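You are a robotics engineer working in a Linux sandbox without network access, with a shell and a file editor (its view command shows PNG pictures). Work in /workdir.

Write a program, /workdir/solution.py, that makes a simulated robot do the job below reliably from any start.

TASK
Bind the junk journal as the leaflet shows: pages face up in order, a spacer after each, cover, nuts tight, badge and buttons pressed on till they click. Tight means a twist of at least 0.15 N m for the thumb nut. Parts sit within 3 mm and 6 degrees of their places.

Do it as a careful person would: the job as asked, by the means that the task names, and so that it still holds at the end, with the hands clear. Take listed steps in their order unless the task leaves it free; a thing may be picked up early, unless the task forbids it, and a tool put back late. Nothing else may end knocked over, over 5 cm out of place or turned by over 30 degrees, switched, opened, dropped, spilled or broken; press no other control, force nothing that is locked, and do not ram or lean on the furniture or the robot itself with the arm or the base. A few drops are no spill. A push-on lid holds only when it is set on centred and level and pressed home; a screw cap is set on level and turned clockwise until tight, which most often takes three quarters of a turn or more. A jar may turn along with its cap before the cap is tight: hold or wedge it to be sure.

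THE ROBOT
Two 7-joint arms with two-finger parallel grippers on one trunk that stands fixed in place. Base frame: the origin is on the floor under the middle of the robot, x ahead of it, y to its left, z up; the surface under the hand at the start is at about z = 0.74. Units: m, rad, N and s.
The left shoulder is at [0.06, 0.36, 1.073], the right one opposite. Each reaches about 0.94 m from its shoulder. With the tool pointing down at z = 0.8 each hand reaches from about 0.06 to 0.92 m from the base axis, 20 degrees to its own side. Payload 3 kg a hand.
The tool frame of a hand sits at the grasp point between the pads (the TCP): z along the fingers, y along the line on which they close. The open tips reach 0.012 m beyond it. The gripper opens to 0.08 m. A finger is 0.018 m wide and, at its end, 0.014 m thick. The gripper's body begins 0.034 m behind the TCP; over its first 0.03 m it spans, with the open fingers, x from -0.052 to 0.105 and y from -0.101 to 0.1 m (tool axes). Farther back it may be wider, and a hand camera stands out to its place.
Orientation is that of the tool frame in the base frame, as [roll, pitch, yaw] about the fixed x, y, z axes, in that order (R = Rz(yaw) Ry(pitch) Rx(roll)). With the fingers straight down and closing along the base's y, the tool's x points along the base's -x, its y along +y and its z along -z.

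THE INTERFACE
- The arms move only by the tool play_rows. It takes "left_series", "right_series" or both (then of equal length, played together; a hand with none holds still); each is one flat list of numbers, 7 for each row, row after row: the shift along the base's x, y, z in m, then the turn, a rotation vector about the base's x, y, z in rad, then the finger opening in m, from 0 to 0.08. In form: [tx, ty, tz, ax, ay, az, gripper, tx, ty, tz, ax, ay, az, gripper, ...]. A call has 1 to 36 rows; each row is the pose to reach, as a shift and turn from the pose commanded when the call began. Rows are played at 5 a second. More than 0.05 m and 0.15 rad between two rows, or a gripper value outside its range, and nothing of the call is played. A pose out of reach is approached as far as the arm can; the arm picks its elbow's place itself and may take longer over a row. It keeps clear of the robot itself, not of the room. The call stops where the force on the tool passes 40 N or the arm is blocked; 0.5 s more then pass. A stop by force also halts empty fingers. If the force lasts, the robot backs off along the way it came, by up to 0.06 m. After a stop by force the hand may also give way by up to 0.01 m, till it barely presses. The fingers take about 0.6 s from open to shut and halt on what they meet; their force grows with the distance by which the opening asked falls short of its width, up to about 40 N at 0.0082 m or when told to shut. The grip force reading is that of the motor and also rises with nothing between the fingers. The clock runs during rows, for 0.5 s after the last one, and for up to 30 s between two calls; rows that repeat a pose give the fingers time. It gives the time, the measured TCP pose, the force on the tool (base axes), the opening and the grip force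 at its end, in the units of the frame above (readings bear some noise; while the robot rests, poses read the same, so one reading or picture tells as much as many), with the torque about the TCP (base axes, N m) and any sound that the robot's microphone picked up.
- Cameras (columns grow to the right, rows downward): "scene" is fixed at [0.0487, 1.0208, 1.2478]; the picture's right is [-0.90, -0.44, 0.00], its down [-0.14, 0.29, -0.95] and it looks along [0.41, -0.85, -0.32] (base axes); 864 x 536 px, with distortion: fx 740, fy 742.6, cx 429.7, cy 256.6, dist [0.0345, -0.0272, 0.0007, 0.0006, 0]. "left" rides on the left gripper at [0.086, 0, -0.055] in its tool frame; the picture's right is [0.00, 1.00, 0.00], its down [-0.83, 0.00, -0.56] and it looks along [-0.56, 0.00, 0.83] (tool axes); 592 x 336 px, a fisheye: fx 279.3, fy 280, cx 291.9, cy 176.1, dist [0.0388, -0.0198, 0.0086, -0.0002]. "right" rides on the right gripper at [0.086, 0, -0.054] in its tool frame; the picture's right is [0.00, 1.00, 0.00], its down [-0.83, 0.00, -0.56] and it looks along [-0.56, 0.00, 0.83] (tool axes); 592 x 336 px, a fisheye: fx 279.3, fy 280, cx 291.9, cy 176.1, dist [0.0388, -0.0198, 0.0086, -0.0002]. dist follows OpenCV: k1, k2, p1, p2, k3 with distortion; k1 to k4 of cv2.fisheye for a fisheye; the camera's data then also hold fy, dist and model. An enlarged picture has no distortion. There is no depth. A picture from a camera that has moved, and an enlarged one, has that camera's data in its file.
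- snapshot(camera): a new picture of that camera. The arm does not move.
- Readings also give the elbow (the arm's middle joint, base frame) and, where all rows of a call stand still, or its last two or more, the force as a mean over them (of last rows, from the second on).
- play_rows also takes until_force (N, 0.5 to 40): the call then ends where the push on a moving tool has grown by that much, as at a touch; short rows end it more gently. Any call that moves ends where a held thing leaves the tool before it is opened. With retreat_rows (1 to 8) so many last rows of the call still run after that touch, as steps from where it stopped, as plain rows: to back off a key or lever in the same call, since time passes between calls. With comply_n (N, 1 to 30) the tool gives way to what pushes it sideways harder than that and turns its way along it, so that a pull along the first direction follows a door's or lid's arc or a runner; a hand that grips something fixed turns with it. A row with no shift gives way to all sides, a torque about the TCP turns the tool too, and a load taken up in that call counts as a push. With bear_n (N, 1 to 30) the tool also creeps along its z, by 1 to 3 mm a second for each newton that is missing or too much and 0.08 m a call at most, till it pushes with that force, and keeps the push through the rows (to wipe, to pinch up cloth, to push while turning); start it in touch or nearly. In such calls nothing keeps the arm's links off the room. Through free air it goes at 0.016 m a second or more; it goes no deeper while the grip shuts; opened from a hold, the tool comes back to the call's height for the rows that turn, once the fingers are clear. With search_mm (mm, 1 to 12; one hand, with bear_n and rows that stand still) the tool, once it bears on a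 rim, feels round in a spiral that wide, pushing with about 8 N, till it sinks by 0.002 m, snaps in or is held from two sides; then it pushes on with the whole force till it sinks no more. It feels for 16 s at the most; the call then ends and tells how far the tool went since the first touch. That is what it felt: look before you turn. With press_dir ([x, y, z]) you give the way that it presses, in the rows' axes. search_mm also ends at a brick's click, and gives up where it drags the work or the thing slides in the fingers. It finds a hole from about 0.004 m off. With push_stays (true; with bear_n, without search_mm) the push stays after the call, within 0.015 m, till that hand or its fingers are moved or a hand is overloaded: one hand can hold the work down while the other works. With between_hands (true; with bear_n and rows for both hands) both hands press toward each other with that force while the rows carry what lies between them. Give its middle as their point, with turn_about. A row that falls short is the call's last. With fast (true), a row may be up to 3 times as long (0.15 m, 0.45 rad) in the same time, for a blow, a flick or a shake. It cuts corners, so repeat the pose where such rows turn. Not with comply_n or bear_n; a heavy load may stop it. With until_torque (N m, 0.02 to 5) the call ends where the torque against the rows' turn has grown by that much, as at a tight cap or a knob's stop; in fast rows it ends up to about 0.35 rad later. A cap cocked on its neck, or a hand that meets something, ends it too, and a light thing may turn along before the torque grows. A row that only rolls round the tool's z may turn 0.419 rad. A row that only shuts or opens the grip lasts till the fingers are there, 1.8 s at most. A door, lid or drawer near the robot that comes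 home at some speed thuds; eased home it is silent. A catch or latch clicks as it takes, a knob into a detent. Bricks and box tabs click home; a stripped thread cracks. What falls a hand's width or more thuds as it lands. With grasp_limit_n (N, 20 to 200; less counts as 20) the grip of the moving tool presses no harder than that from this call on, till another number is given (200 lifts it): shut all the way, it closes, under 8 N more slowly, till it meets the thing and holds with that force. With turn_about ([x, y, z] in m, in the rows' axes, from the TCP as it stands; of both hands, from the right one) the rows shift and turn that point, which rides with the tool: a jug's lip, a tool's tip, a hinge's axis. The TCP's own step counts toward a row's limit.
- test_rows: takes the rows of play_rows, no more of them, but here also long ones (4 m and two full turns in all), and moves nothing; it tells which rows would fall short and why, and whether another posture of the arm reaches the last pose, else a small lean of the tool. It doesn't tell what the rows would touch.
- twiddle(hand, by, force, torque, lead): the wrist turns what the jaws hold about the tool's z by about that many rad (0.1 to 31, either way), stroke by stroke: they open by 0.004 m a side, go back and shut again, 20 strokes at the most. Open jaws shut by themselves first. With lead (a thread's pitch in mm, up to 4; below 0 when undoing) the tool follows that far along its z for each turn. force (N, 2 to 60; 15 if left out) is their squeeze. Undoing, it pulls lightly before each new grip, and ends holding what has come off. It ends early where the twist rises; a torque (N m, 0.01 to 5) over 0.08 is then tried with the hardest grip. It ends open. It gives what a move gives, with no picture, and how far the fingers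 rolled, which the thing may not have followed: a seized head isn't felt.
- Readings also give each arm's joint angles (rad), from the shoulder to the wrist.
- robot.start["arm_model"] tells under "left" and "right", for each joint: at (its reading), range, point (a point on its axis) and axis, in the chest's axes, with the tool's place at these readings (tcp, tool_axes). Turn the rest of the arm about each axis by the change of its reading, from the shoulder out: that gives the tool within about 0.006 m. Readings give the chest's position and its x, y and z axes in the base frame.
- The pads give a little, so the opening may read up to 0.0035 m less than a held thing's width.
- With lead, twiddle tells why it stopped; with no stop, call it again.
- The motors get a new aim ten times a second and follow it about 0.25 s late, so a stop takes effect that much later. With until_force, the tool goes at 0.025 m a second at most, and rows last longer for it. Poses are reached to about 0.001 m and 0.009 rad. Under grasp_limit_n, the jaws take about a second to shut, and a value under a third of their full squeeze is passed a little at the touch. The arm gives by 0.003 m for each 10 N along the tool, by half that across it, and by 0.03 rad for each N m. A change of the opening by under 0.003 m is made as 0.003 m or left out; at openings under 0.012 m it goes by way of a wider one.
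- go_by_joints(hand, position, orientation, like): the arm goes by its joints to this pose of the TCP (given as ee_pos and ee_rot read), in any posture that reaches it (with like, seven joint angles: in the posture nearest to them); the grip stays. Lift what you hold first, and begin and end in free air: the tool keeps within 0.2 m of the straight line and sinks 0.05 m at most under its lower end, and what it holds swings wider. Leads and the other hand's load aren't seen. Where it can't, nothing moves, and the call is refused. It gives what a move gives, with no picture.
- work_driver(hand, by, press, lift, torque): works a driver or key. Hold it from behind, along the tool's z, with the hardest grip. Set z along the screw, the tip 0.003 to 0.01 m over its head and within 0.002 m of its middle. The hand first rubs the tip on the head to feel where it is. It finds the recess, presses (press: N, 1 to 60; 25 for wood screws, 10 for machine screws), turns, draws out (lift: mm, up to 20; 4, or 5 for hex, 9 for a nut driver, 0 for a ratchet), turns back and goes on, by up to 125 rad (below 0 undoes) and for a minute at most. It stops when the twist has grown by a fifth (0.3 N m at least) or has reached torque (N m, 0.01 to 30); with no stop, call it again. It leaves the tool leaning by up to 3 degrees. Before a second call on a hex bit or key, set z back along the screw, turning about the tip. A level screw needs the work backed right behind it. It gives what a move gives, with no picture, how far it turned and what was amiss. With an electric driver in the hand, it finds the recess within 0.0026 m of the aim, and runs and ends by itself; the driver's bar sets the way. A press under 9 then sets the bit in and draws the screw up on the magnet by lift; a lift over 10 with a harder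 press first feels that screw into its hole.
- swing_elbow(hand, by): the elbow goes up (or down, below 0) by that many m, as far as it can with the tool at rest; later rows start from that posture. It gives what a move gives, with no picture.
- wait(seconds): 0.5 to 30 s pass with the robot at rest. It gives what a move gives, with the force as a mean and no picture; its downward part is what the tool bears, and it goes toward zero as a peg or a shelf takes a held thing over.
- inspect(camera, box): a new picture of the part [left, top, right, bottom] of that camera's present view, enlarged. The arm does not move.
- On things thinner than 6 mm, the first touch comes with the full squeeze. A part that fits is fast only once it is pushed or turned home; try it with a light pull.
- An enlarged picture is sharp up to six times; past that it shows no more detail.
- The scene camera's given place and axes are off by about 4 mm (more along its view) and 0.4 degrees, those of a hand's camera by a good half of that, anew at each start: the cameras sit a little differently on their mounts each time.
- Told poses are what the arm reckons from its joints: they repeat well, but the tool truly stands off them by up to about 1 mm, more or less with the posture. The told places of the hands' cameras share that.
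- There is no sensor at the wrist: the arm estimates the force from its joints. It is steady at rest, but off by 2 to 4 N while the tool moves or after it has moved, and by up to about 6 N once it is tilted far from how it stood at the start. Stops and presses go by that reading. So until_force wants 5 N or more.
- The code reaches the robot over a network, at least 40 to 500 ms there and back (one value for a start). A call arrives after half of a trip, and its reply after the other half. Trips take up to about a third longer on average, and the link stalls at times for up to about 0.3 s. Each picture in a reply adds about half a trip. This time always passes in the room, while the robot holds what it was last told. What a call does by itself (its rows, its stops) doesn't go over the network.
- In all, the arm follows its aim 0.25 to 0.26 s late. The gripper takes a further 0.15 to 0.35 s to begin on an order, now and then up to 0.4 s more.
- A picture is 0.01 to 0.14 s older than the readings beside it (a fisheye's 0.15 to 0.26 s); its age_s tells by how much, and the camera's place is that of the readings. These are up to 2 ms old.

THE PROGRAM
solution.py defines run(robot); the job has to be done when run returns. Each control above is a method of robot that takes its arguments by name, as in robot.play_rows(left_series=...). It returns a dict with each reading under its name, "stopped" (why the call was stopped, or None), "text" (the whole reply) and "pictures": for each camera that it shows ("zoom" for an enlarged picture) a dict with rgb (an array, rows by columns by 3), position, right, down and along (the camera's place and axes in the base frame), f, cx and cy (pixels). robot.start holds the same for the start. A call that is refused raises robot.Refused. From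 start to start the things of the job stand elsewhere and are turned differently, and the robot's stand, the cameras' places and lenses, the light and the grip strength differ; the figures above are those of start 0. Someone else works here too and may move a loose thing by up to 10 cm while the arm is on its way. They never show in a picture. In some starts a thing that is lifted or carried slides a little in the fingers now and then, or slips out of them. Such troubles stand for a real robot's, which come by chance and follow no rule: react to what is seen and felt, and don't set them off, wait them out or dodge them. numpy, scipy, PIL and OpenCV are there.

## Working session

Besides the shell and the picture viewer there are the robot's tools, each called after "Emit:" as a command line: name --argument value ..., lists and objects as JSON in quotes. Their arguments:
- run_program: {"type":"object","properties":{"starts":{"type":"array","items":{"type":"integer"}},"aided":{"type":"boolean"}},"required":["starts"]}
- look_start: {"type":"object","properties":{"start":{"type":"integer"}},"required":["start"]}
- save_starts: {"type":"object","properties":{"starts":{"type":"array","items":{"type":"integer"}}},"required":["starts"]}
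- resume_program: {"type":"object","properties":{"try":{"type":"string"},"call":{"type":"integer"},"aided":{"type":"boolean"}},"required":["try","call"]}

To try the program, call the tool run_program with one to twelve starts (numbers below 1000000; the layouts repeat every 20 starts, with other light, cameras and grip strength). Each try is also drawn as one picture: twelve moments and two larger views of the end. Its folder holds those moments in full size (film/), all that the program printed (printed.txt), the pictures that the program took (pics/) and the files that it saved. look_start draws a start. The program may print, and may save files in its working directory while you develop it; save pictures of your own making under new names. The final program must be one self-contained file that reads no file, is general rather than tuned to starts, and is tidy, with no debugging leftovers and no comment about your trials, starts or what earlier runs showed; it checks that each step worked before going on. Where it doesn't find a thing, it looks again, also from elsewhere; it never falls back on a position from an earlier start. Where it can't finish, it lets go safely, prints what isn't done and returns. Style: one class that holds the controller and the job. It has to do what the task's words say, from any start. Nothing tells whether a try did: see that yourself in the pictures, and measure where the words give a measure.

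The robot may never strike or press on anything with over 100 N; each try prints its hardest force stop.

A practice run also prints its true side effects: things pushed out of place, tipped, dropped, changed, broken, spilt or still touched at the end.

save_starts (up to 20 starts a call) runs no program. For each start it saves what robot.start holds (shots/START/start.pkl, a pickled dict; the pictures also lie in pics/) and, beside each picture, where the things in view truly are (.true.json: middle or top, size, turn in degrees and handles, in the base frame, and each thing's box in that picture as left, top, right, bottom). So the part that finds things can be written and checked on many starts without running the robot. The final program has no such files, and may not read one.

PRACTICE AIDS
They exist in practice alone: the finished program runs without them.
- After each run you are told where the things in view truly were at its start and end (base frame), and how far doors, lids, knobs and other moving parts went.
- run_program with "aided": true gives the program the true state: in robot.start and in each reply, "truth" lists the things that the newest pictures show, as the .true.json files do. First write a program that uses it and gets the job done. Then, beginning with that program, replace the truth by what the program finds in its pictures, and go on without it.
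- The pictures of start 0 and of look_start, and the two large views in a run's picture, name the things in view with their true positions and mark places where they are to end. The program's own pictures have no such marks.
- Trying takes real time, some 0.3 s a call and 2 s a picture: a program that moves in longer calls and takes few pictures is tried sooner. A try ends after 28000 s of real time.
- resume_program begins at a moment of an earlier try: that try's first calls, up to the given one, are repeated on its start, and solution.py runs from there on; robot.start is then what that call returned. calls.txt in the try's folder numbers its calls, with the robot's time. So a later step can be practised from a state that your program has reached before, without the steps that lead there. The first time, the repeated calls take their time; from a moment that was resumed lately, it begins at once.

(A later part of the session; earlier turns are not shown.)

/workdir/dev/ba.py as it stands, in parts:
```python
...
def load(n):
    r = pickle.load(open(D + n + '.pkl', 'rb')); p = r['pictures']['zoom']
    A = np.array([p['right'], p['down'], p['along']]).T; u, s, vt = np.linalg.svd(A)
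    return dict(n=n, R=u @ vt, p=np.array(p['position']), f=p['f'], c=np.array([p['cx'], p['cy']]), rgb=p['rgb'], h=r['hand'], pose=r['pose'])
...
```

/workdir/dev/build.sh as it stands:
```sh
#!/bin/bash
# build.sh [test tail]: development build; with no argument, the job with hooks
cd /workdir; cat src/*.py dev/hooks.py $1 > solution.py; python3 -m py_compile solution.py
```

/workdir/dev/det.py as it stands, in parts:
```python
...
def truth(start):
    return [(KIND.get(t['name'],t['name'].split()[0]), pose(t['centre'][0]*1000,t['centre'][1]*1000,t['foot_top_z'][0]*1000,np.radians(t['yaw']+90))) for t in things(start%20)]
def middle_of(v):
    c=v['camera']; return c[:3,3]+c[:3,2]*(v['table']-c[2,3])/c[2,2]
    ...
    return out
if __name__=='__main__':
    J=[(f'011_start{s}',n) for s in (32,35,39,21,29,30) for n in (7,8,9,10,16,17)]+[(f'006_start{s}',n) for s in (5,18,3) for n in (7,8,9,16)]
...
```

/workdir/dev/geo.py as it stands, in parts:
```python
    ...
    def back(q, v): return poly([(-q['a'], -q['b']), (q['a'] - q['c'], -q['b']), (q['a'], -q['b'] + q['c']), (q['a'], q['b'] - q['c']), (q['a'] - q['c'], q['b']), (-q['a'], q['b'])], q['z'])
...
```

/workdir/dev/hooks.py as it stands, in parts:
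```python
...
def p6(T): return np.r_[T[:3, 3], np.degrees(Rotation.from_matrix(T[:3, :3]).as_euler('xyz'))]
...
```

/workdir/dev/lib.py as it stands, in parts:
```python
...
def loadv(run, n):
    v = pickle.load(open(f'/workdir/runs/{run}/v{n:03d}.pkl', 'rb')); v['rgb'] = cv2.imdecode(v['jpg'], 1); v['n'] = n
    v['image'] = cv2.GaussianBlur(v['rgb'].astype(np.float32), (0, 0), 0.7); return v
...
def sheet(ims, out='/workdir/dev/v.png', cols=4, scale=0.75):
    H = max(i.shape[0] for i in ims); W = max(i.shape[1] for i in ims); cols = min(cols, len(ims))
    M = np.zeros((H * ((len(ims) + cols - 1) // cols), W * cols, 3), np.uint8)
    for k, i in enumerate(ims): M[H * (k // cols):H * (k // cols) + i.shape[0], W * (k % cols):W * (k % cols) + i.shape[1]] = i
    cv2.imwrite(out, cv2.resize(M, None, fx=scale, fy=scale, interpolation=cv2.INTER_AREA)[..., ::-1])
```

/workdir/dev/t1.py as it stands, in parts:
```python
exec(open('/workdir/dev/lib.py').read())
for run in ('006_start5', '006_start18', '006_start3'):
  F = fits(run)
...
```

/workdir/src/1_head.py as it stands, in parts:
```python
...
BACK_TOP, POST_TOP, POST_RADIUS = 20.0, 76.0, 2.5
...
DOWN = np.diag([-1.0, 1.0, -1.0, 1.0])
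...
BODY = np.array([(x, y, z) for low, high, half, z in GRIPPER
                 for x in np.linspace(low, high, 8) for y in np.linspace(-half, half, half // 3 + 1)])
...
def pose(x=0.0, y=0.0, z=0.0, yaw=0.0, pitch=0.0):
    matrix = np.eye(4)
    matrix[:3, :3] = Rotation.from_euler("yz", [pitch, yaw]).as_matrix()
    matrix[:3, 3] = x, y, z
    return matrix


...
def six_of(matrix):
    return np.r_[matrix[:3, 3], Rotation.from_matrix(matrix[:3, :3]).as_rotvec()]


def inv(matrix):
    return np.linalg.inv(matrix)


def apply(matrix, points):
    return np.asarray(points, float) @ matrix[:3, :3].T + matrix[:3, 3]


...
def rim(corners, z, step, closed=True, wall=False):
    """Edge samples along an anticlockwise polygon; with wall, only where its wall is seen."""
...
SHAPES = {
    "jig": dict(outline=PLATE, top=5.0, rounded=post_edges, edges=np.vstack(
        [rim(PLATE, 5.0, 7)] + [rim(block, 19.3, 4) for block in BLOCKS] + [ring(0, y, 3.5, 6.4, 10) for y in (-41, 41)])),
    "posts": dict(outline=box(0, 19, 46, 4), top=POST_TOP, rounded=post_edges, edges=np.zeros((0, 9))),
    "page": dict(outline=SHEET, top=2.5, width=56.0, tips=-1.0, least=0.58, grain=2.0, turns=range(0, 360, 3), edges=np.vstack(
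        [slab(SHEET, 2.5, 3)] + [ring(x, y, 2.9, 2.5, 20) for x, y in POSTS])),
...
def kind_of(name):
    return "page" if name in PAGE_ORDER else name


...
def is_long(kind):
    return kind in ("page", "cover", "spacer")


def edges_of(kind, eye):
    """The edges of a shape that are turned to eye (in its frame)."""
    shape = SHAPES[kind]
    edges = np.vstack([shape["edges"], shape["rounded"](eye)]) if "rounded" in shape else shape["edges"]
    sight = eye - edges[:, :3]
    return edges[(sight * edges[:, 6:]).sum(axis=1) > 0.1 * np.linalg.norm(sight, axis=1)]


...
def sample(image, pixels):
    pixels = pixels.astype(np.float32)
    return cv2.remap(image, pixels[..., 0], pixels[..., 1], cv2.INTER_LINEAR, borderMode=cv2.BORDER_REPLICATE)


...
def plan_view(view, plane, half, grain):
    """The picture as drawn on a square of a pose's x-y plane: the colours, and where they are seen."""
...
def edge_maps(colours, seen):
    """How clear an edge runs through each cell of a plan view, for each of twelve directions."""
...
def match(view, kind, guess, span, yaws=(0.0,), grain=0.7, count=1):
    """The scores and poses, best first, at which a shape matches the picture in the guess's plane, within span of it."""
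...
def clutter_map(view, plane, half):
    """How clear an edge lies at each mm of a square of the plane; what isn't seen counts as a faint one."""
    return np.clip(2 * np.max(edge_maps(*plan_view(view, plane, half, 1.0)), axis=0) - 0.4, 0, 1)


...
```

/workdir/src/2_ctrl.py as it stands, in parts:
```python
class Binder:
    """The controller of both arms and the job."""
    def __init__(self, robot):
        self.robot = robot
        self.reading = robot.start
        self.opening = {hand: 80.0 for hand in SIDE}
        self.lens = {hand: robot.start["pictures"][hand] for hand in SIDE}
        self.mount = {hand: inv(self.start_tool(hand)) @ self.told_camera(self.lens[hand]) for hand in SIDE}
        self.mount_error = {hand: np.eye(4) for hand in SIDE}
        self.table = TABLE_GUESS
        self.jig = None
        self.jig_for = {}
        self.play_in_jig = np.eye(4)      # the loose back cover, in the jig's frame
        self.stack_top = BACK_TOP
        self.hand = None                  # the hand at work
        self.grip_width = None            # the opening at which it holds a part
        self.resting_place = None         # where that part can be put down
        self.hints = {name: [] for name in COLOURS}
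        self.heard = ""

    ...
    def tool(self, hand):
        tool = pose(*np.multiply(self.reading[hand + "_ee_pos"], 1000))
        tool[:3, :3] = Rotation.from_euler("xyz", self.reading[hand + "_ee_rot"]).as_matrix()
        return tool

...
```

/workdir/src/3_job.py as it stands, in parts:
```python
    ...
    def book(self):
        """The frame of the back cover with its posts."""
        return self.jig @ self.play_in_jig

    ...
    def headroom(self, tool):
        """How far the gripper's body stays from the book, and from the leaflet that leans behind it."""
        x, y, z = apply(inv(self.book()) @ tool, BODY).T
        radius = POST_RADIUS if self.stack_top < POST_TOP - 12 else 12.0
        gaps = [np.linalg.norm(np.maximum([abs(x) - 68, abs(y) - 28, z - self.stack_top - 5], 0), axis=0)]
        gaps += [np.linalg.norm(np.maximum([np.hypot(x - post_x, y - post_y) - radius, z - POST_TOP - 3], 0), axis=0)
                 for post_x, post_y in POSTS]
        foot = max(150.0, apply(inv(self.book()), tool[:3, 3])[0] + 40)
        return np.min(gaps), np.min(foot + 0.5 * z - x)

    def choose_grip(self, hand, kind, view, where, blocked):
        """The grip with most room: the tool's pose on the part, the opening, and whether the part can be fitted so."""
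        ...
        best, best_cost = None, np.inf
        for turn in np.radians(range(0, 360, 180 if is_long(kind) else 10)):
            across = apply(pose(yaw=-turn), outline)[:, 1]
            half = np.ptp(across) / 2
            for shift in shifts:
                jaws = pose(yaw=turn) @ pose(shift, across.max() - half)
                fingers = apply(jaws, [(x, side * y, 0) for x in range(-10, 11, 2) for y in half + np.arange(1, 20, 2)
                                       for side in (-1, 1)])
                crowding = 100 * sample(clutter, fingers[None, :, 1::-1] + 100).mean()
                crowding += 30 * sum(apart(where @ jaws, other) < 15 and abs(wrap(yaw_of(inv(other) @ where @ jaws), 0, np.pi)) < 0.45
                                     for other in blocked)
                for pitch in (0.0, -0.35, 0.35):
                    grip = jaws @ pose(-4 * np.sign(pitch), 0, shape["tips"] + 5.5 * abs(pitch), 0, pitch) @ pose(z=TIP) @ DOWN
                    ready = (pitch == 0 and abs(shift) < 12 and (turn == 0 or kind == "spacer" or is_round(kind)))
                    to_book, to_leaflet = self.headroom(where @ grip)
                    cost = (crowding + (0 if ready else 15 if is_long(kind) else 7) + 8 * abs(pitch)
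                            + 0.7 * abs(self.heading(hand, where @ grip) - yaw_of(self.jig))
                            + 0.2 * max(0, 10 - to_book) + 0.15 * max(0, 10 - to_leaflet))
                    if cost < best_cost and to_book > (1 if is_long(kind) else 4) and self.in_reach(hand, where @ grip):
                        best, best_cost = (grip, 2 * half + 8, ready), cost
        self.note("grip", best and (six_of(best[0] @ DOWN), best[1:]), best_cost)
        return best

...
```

```bash
cd /workdir; cat > /tmp/a.py <<'E'
exec(open('/workdir/dev/det.py').read().split("if __name__")[0])
ims=[]
for run,n,name,k in [('011_start30',7,'button',(22,-67)),('011_start29',8,'nut',(-128,46)),('006_start3',7,'badge',(11,-75)),('011_start21',7,'red',(38,-143)),('006_start5',16,'spacer',(-125,188)),('011_start32',7,'button',(120,9))]:
    v=loadv(run,n); p=[p for nm,p in truth(int(run.split('start')[1])) if np.linalg.norm(p6(inv(v['jig'])@p)[:2]-k)<5][0]; p=pose(*p[:3,3])
    c,seen=plan_view(v,p,100,1.0)
    m=np.max(edge_maps(c,seen),axis=0)
    ims.append(np.vstack([c[::-1,::-1],np.dstack([255*clutter_map(v,p,100)[::-1,::-1]]*3),np.dstack([255*np.clip(4*(m-.5),0,1)[::-1,::-1]]*3)]).astype(np.uint8))
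sheet(ims,cols=6,scale=1.2)
E
python3 /tmp/a.py
```

```text
(no output)
```

View /workdir/dev/v.png

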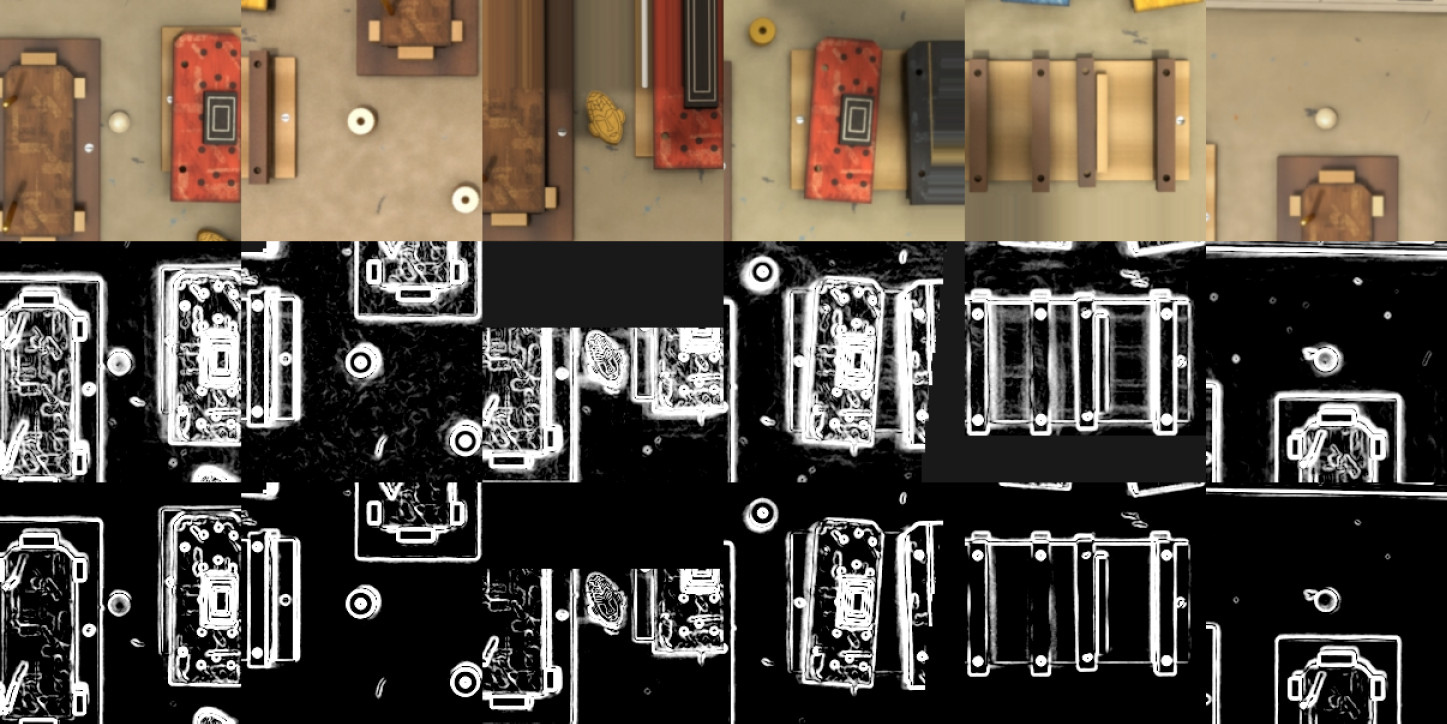

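```bash
cd /workdir; python3 - <<'E'
s=open('src/1_head.py').read()
s=s.replace('''    """How clear an edge lies at each mm of a square of the plane; what isn't seen counts as a faint one."""
    return np.clip(2 * np.max(edge_maps(*plan_view(view, plane, half, 1.0)), axis=0) - 0.4, 0, 1)''','''    """How clear an edge lies at each mm of a square of the plane: the borders of things show, soft shadows don't."""
    return np.clip(4 * np.max(edge_maps(*plan_view(view, plane, half, 1.0)), axis=0) - 2, 0, 1)''')
s=s.replace('''    "page": dict(''','''    "foot": dict(top=0.0, edges=rim([(0, -60), (0, 60)], 0.0, 3, closed=False)),
    "page": dict(''',1)
open('src/1_head.py','w').write(s)
s=open('src/2_ctrl.py').read()
s=s.replace('''        self.stack_top = BACK_TOP
''','''        self.stack_top = BACK_TOP
        self.leaflet = pose(x=160)        # its foot, in the jig's frame: close behind until it has been seen
''')
open('src/2_ctrl.py','w').write(s)
s=open('src/3_job.py').read()
s=s.replace('''        foot = max(150.0, apply(inv(self.book()), tool[:3, 3])[0] + 40)
        return np.min(gaps), np.min(foot + 0.5 * z - x)
''','''        x, _, z = apply(inv(self.jig @ self.leaflet) @ tool, BODY).T
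        return np.min(gaps), np.min(0.5 * z - x)

    def find_leaflet(self, view, where):
        """Notes the nearest long straight edge behind a part that lies far back."""
        x, y, _ = apply(inv(self.jig), where[:3, 3])
        if x > 75:
            lines = match(view, "foot", self.jig @ pose(max(x, 115) + 80, y), 65, np.radians(range(-20, 21)), 1.0, count=40)
            feet = [inv(self.jig) @ line for score, line in lines if score > 0.55] + [pose(x + 140, y)]
            self.leaflet = max(feet, key=lambda foot: apply(inv(foot), [x, y, 0])[0])
            self.note("leaflet", six_of(self.leaflet), lines[0][0])
''')
s=s.replace('''        shape = SHAPES[kind]
        outline = np.c_''','''        shape = SHAPES[kind]
        self.find_leaflet(view, where)
        outline = np.c_''')
s=s.replace("crowding = 100 * sample(clutter, fingers[None, :, 1::-1] + 100).mean()","crowding = (30 if is_long(kind) else 100) * sample(clutter, fingers[None, :, 1::-1] + 100).mean()")
s=s.replace("+ 8 * abs(pitch)\n","+ 8 * abs(pitch) + 0.12 * abs(shift)\n").replace("15 if is_long(kind) else 7","10 if is_long(kind) else 7")
open('src/3_job.py','w').write(s)
E
cat > /tmp/a.py <<'E'
exec(open('/workdir/dev/det.py').read().split("if __name__")[0])
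class F: start = pickle.load(open('/workdir/shots/0/start.pkl','rb'))
Binder.note=lambda self,*a: print(a[1],round(a[2],2),end=' ') if a[0]=='leaflet' else None
for run,ns in [('011_start30',(7,)),('011_start32',(7,8)),('011_start35',(7,)),('011_start39',(7,)),('011_start21',(7,)),('011_start29',(10,)),('006_start3',(7,)),('006_start5',(16,))]:
  for n in ns:
    v=loadv(run,n); b=Binder(F); b.jig=v['jig']; b.table=v['table']
    for nm,p in truth(int(run.split('start')[1])):
        if np.linalg.norm(p[:2,3]-middle_of(v)[:2])<130:
            b.stack_top=66.5 if not is_long(kind_of(nm)) else 37
            print(run[-7:],n,nm,p6(inv(b.jig)@p)[[0,1,5]].round(),end=' '); g=b.choose_grip(v['hand'],kind_of(nm),v,p,[]); print('x',round(g[0][0,3]),p6(p@g[0]@DOWN)[4:].round(),g[2],np.round(b.headroom(p@g[0])))
E
python3 /tmp/a.py; dev/build.sh
```

```text
start30 7 red [  28. -136.   -1.] x 0 [ 0. -1.] True [ 23. 112.]
start30 7 button [  22.  -67. -169.] x 0 [ 20. -89.] False [16. 59.]
start32 7 red [  44. -131.    3.] x 0 [0. 3.] True [19. 95.]
start32 7 button [120.   9.  76.] [211.34 -56.26   0.     0.     0.    -0.02] 0.84 x 0 [20. 36.] False [15. 14.]
start32 8 nut [-135.   19.  -27.] x 0 [ 0. -7.] True [ 11. 267.]
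start32 8 badge [-205. -134.  -84.] x 0 [ 0. -4.] False [ 94. 338.]
start35 7 red [  35. -131.    1.] x 0 [0. 1.] True [ 19. 105.]
start35 7 nut [139. -34. 150.] [193.73  27.17   0.     0.     0.     0.14] 0.84 x 0 [ 0. 20.] True [17. 31.]
start39 7 red [  40. -133.    6.] x 0 [0. 6.] True [19. 96.]
start39 7 nut [ 127.   66. -110.] [205.31  72.56   0.     0.     0.    -0.16] 0.85 x 0 [  0. -10.] True [18. 52.]
start21 7 red [  38. -143.   -4.] x 0 [ 0. -4.] True [ 27. 100.]
start21 7 nut [114. -76. -23.] [189.   -10.85   0.     0.     0.     0.1 ] 0.86 x 0 [0. 7.] True [ 9. 58.]
start29 10 purple [  40. -310.    1.] x 0 [0. 1.] True [181. 100.]
start29 10 cover [  34. -223.   10.] x 0 [ 0. 10.] True [ 94. 100.]
start29 10 button [ 149. -291.  -92.] [ 289.11 -291.49    0.      0.      0.      0.  ] 0.28 x 0 [  0. -72.] True [165.  63.]
_start3 7 badge [ 11. -75.  27.] x 0 [-20.  87.] False [10. 72.]
_start3 7 button [-162.  -53. -138.] x 0 [  0. -38.] True [ 12. 268.]
_start3 7 button [-116. -168.  111.] x 0 [0. 1.] True [ 46. 250.]
_start5 16 blue [ 40. 223.  -4.] x 0 [ 0. -4.] True [95. 97.]
_start5 16 spacer [-125.  275.   -0.] x 0 [0. 0.] True [151. 266.]
_start5 16 yellow [ 36. 131.   9.] x 0 [0. 9.] True [ 7. 98.]
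_start5 16 spacer [-125.  225.   -0.] x 0 [0. 0.] True [104. 266.]
_start5 16 green [ 50. 307.  -1.] x 0 [ 0. -1.] True [179.  89.]
_start5 16 spacer [-125.  188.    1.] x 0 [0. 1.] True [ 68. 261.]
```

Emit:
run_program --starts '[40,50]'

```text
start 40: the program ran to its end; ended at 500 s after 266 calls; force stops 0; side effects: none; picture: runs/014_start40/film.png
truly, at the start (base frame, m): blue page middle [0.67, 0.175, 0.758], turned -90.0 degrees; spacer strip middle [0.505, 0.275, 0.757], turned -90.0 degrees; red page middle [0.67, -0.185, 0.758], turned -90.0 degrees; spacer strip middle [0.505, 0.225, 0.757], turned -90.0 degrees; yellow page middle [0.656, 0.09, 0.758], turned -94.0 degrees; spacer strip middle [0.505, 0.175, 0.757], turned -90.0 degrees; green page middle [0.655, 0.271, 0.758], turned -92.0 degrees; spacer strip middle [0.505, 0.125, 0.757], turned -90.0 degrees; purple page middle [0.68, -0.357, 0.758], turned -86.0 degrees; spacer strip middle [0.505, 0.075, 0.757], turned -90.0 degrees; front cover middle [0.675, -0.269, 0.758], turned -83.0 degrees; thumb nut middle [0.57, 0.024, 0.746], turned -37.0 degrees; thumb nut middle [0.51, -0.116, 0.746], turned -78.0 degrees; mask badge middle [0.535, -0.463, 0.744], turned -122.0 degrees; bone button middle [0.553, -0.294, 0.744], turned -8.0 degrees; bone button middle [0.434, -0.232, 0.744], turned -112.0 degrees
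truly, at the end (base frame, m): blue page middle [0.63, -0.051, 0.764], turned -90.0 degrees; spacer strip middle [0.505, 0.275, 0.757], turned -90.0 degrees; red page middle [0.67, -0.185, 0.758], turned -90.0 degrees; spacer strip middle [0.505, 0.225, 0.757], turned -90.0 degrees; yellow page middle [0.656, 0.09, 0.758], turned -94.0 degrees; spacer strip middle [0.631, -0.032, 0.771], turned -90.0 degrees; green page middle [0.655, 0.271, 0.758], turned -92.0 degrees; spacer strip middle [0.63, -0.032, 0.777], turned -90.0 degrees; purple page middle [0.68, -0.357, 0.758], turned -86.0 degrees; spacer strip middle [0.63, -0.032, 0.765], turned -90.0 degrees; front cover middle [0.675, -0.269, 0.758], turned -83.0 degrees; thumb nut middle [0.57, 0.024, 0.746], turned -37.0 degrees; thumb nut middle [0.51, -0.116, 0.746], turned -78.0 degrees; mask badge middle [0.535, -0.463, 0.744], turned -122.0 degrees; bone button middle [0.553, -0.294, 0.744], turned -8.0 degrees; bone button middle [0.434, -0.232, 0.744], turned -112.0 degrees
Stopped: the spacer was not found. Not fitted: spacer, red, spacer, yellow, spacer, green, spacer, purple, spacer, cover, nut, nut, badge, button, button.

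start 50: the program ran to its end; ended at 650 s after 380 calls; force stops 0; side effects: none; picture: runs/014_start50/film.png
truly, at the start (base frame, m): blue page middle [0.56, 0.032, 0.758], turned -89.0 degrees; spacer strip middle [0.405, 0.125, 0.757], turned -90.0 degrees; red page middle [0.556, -0.335, 0.758], turned -91.0 degrees; spacer strip middle [0.405, 0.075, 0.757], turned -90.0 degrees; yellow page middle [0.558, -0.055, 0.758], turned -88.0 degrees; spacer strip middle [0.405, 0.025, 0.757], turned -90.0 degrees; green page middle [0.573, 0.111, 0.758], turned -91.0 degrees; spacer strip middle [0.405, -0.025, 0.757], turned -90.0 degrees; purple page middle [0.57, -0.515, 0.758], turned -90.0 degrees; spacer strip middle [0.405, -0.075, 0.757], turned -90.0 degrees; front cover middle [0.579, -0.428, 0.758], turned -100.0 degrees; thumb nut middle [0.445, -0.497, 0.746], turned 158.0 degrees; thumb nut middle [0.36, -0.226, 0.746], turned 143.0 degrees; mask badge middle [0.443, -0.349, 0.744], turned -46.0 degrees; bone button middle [0.551, -0.266, 0.744], turned 101.0 degrees; bone button middle [0.415, -0.603, 0.744], turned 93.0 degrees
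truly, at the end (base frame, m): blue page middle [0.53, -0.201, 0.764], turned -90.0 degrees; spacer strip middle [0.53, -0.182, 0.765], turned -90.0 degrees; red page middle [0.531, -0.201, 0.772], turned -90.0 degrees; spacer strip middle [0.531, -0.182, 0.786], turned -90.0 degrees; yellow page middle [0.558, -0.055, 0.758], turned -88.0 degrees; spacer strip middle [0.53, -0.182, 0.774], turned -90.0 degrees; green page middle [0.573, 0.111, 0.758], turned -91.0 degrees; spacer strip middle [0.531, -0.182, 0.78], turned -90.0 degrees; purple page middle [0.57, -0.515, 0.758], turned -90.0 degrees; spacer strip middle [0.531, -0.182, 0.792], turned -90.0 degrees; front cover middle [0.579, -0.428, 0.758], turned -100.0 degrees; thumb nut middle [0.445, -0.497, 0.746], turned 158.0 degrees; thumb nut middle [0.36, -0.226, 0.746], turned 143.0 degrees; mask badge middle [0.443, -0.349, 0.744], turned -46.0 degrees; bone button middle [0.551, -0.266, 0.744], turned 101.0 degrees; bone button middle [0.415, -0.603, 0.744], turned 93.0 degrees
Stopped: the spacer was not found. Not fitted: spacer, yellow, spacer, green, spacer, purple, spacer, cover, nut, nut, badge, button, button.
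```

```bash
cd /workdir; grep -v sighting runs/014_start40/log.txt | head -48 | sed 's/array//; s/np.float64//' | cut -c1-170; grep -E "seated|====" runs/014_start50/log.txt | cut -c1-150
```

```text
[23 v6] calibrated right [-1.04  1.94 -1.18 -1.19 -3.2   4.82  2.96 -2.72  0.05  0.07 -0.05 -4.97] [631.22 -49.9  740.06   0.     0.     0.  ] 0.18
[33 v6] touch 0.34
[58 v11] calibrated left [-2.29  0.45  4.1   4.23  0.84  0.08 -0.29  0.69  0.51 -0.19  0.01 -1.29] [630.93 -49.23 740.84   0.     0.     0.  ] 0.25
[69 v11] touch -0.54
[71 v11] ===== blue
[74 v12] grip (([ 0.,  0., 11.,  0.,  0.,  0.]), ((64.0), np.True_)) 0.15
[79 v13] pinned blue 0.84 0.99 [ 0.19 -0.44  0.07 -0.    0.    0.  ]
[82 v13]   left over 0.03
[84 v13]   width 54.9 27.3
[89 v14] held [ -0.45   0.98 -10.73   1.22   0.12  -0.08] 0.96 0.96
[94 v15] held [ -0.44   0.99 -10.72   1.22   0.11  -0.07] 0.95 0.95
[100 v15]   down at 21.96 20.0
[105 v16] posts [-0.23 -0.19 -0.   -0.    0.    0.  ] 0.85
[105 v16] seated? blue [-0.3  -0.3  -0.12 -0.02  0.06 -0.05] 0.8 True
[105 v16] ===== spacer
[109 v17] grip (([ 0.,  0., 13.,  0.,  0.,  0.]), ((22.0), np.True_)) 2.33
[113 v18] pinned spacer 0.73 0.99 [-0.04 -0.09  0.15 -0.    0.    0.  ]
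[120 v18]   left over -0.25
[122 v18]   width 13.0 28.7
[126 v19] held [  0.78   0.87 -13.23  -1.93   0.17   0.09] 0.97 0.97
[132 v20] held [  0.76   0.87 -13.21  -1.99   0.19   0.08] 0.98 0.98
[138 v21] held [  0.77   0.87 -13.22  -2.     0.18   0.07] 0.98 0.98
[147 v21]   down at 27.71 22.5
[153 v22] posts [ 0.05 -0.28 -0.    0.    0.    0.  ] 0.88
[153 v22] seated? spacer [-0.48 -0.79  0.29 -0.27  0.34  0.01] 0.7 False
[153 v22] ===== spacer
[157 v23] grip (([ 0.,  0., 13.,  0.,  0.,  0.]), ((22.0), np.True_)) 0.61
[161 v24] pinned spacer 0.71 0.97 [-0.73 -0.49  0.19  0.    0.    0.  ]
[168 v24]   left over 0.11
[170 v24]   width 13.0 28.1
[175 v25] held [  0.89   1.02 -13.15   0.47   0.    -0.12] 0.99 0.99
[181 v26] held [  0.85   1.02 -13.12   0.48   0.01  -0.06] 0.96 0.96
[184 v26]   down at 28.47 22.5
[191 v27] posts [ 0.03 -0.2  -0.   -0.    0.    0.  ] 0.88
[191 v27] seated? spacer [-2.    0.1   4.68  1.2   2.7   0.62] 0.5 False
[191 v27] ===== spacer
[194 v28] grip (([ 0.,  0., 13.,  0.,  0.,  0.]), ((22.0), np.True_)) 2.87
[198 v29] pinned spacer 0.73 0.99 [-0.25 -0.26  0.15 -0.    0.    0.  ]
[201 v30] grip (([ 0.,  0., 13.,  0.,  0.,  0.]), ((22.0), np.True_)) 0.7
[205 v31] pinned spacer 0.76 1.0 [-0.36 -0.54  0.09 -0.    0.    0.  ]
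[208 v31]   left over -0.39
[210 v31]   width 13.0 27.8
[214 v32] held [ -0.2    0.99 -12.39   0.32   0.02   0.32] 0.99 0.99
[216 v33] held [ -0.23   1.   -12.36   0.31   0.05   0.29] 0.99 0.99
[221 v33]   down at 34.34 22.5
[227 v34] posts [ 0.03 -0.66 -0.    0.    0.    0.  ] 0.88
[227 v34] seated? spacer [-0.38  0.46  1.26  0.59 -0.62  0.84] 0.32 True
[227 v34] ===== spacer
[70 v11] ===== blue
[117 v17] seated? blue [-0.38  0.1  -0.24  0.04  0.13  0.14] 0.81 True
[117 v17] ===== spacer
[159 v23] seated? spacer [-0.66 -0.75  0.89  0.86  0.61  0.03] 0.78 True
[159 v23] ===== red
[210 v31] seated? red [ 0.37 -0.54 -0.18  0.26  0.06 -0.03] 0.85 True
[210 v31] ===== spacer
[255 v37] seated? spacer [-0.43 -0.65 -0.26  0.36  0.19  0.  ] 0.67 False
[255 v37] ===== spacer
[287 v42] seated? spacer [-1.61  0.38  3.21  1.61  1.67  0.42] 0.61 True
[287 v42] ===== spacer
[352 v53] seated? spacer [-0.28  0.5   0.24 -0.19 -0.53 -0.31] 0.52 False
[352 v53] ===== spacer
[384 v58] seated? spacer [-0.09 -0.94 -0.69 -0.29  0.04 -1.03] 0.41 True
[384 v58] ===== spacer
```

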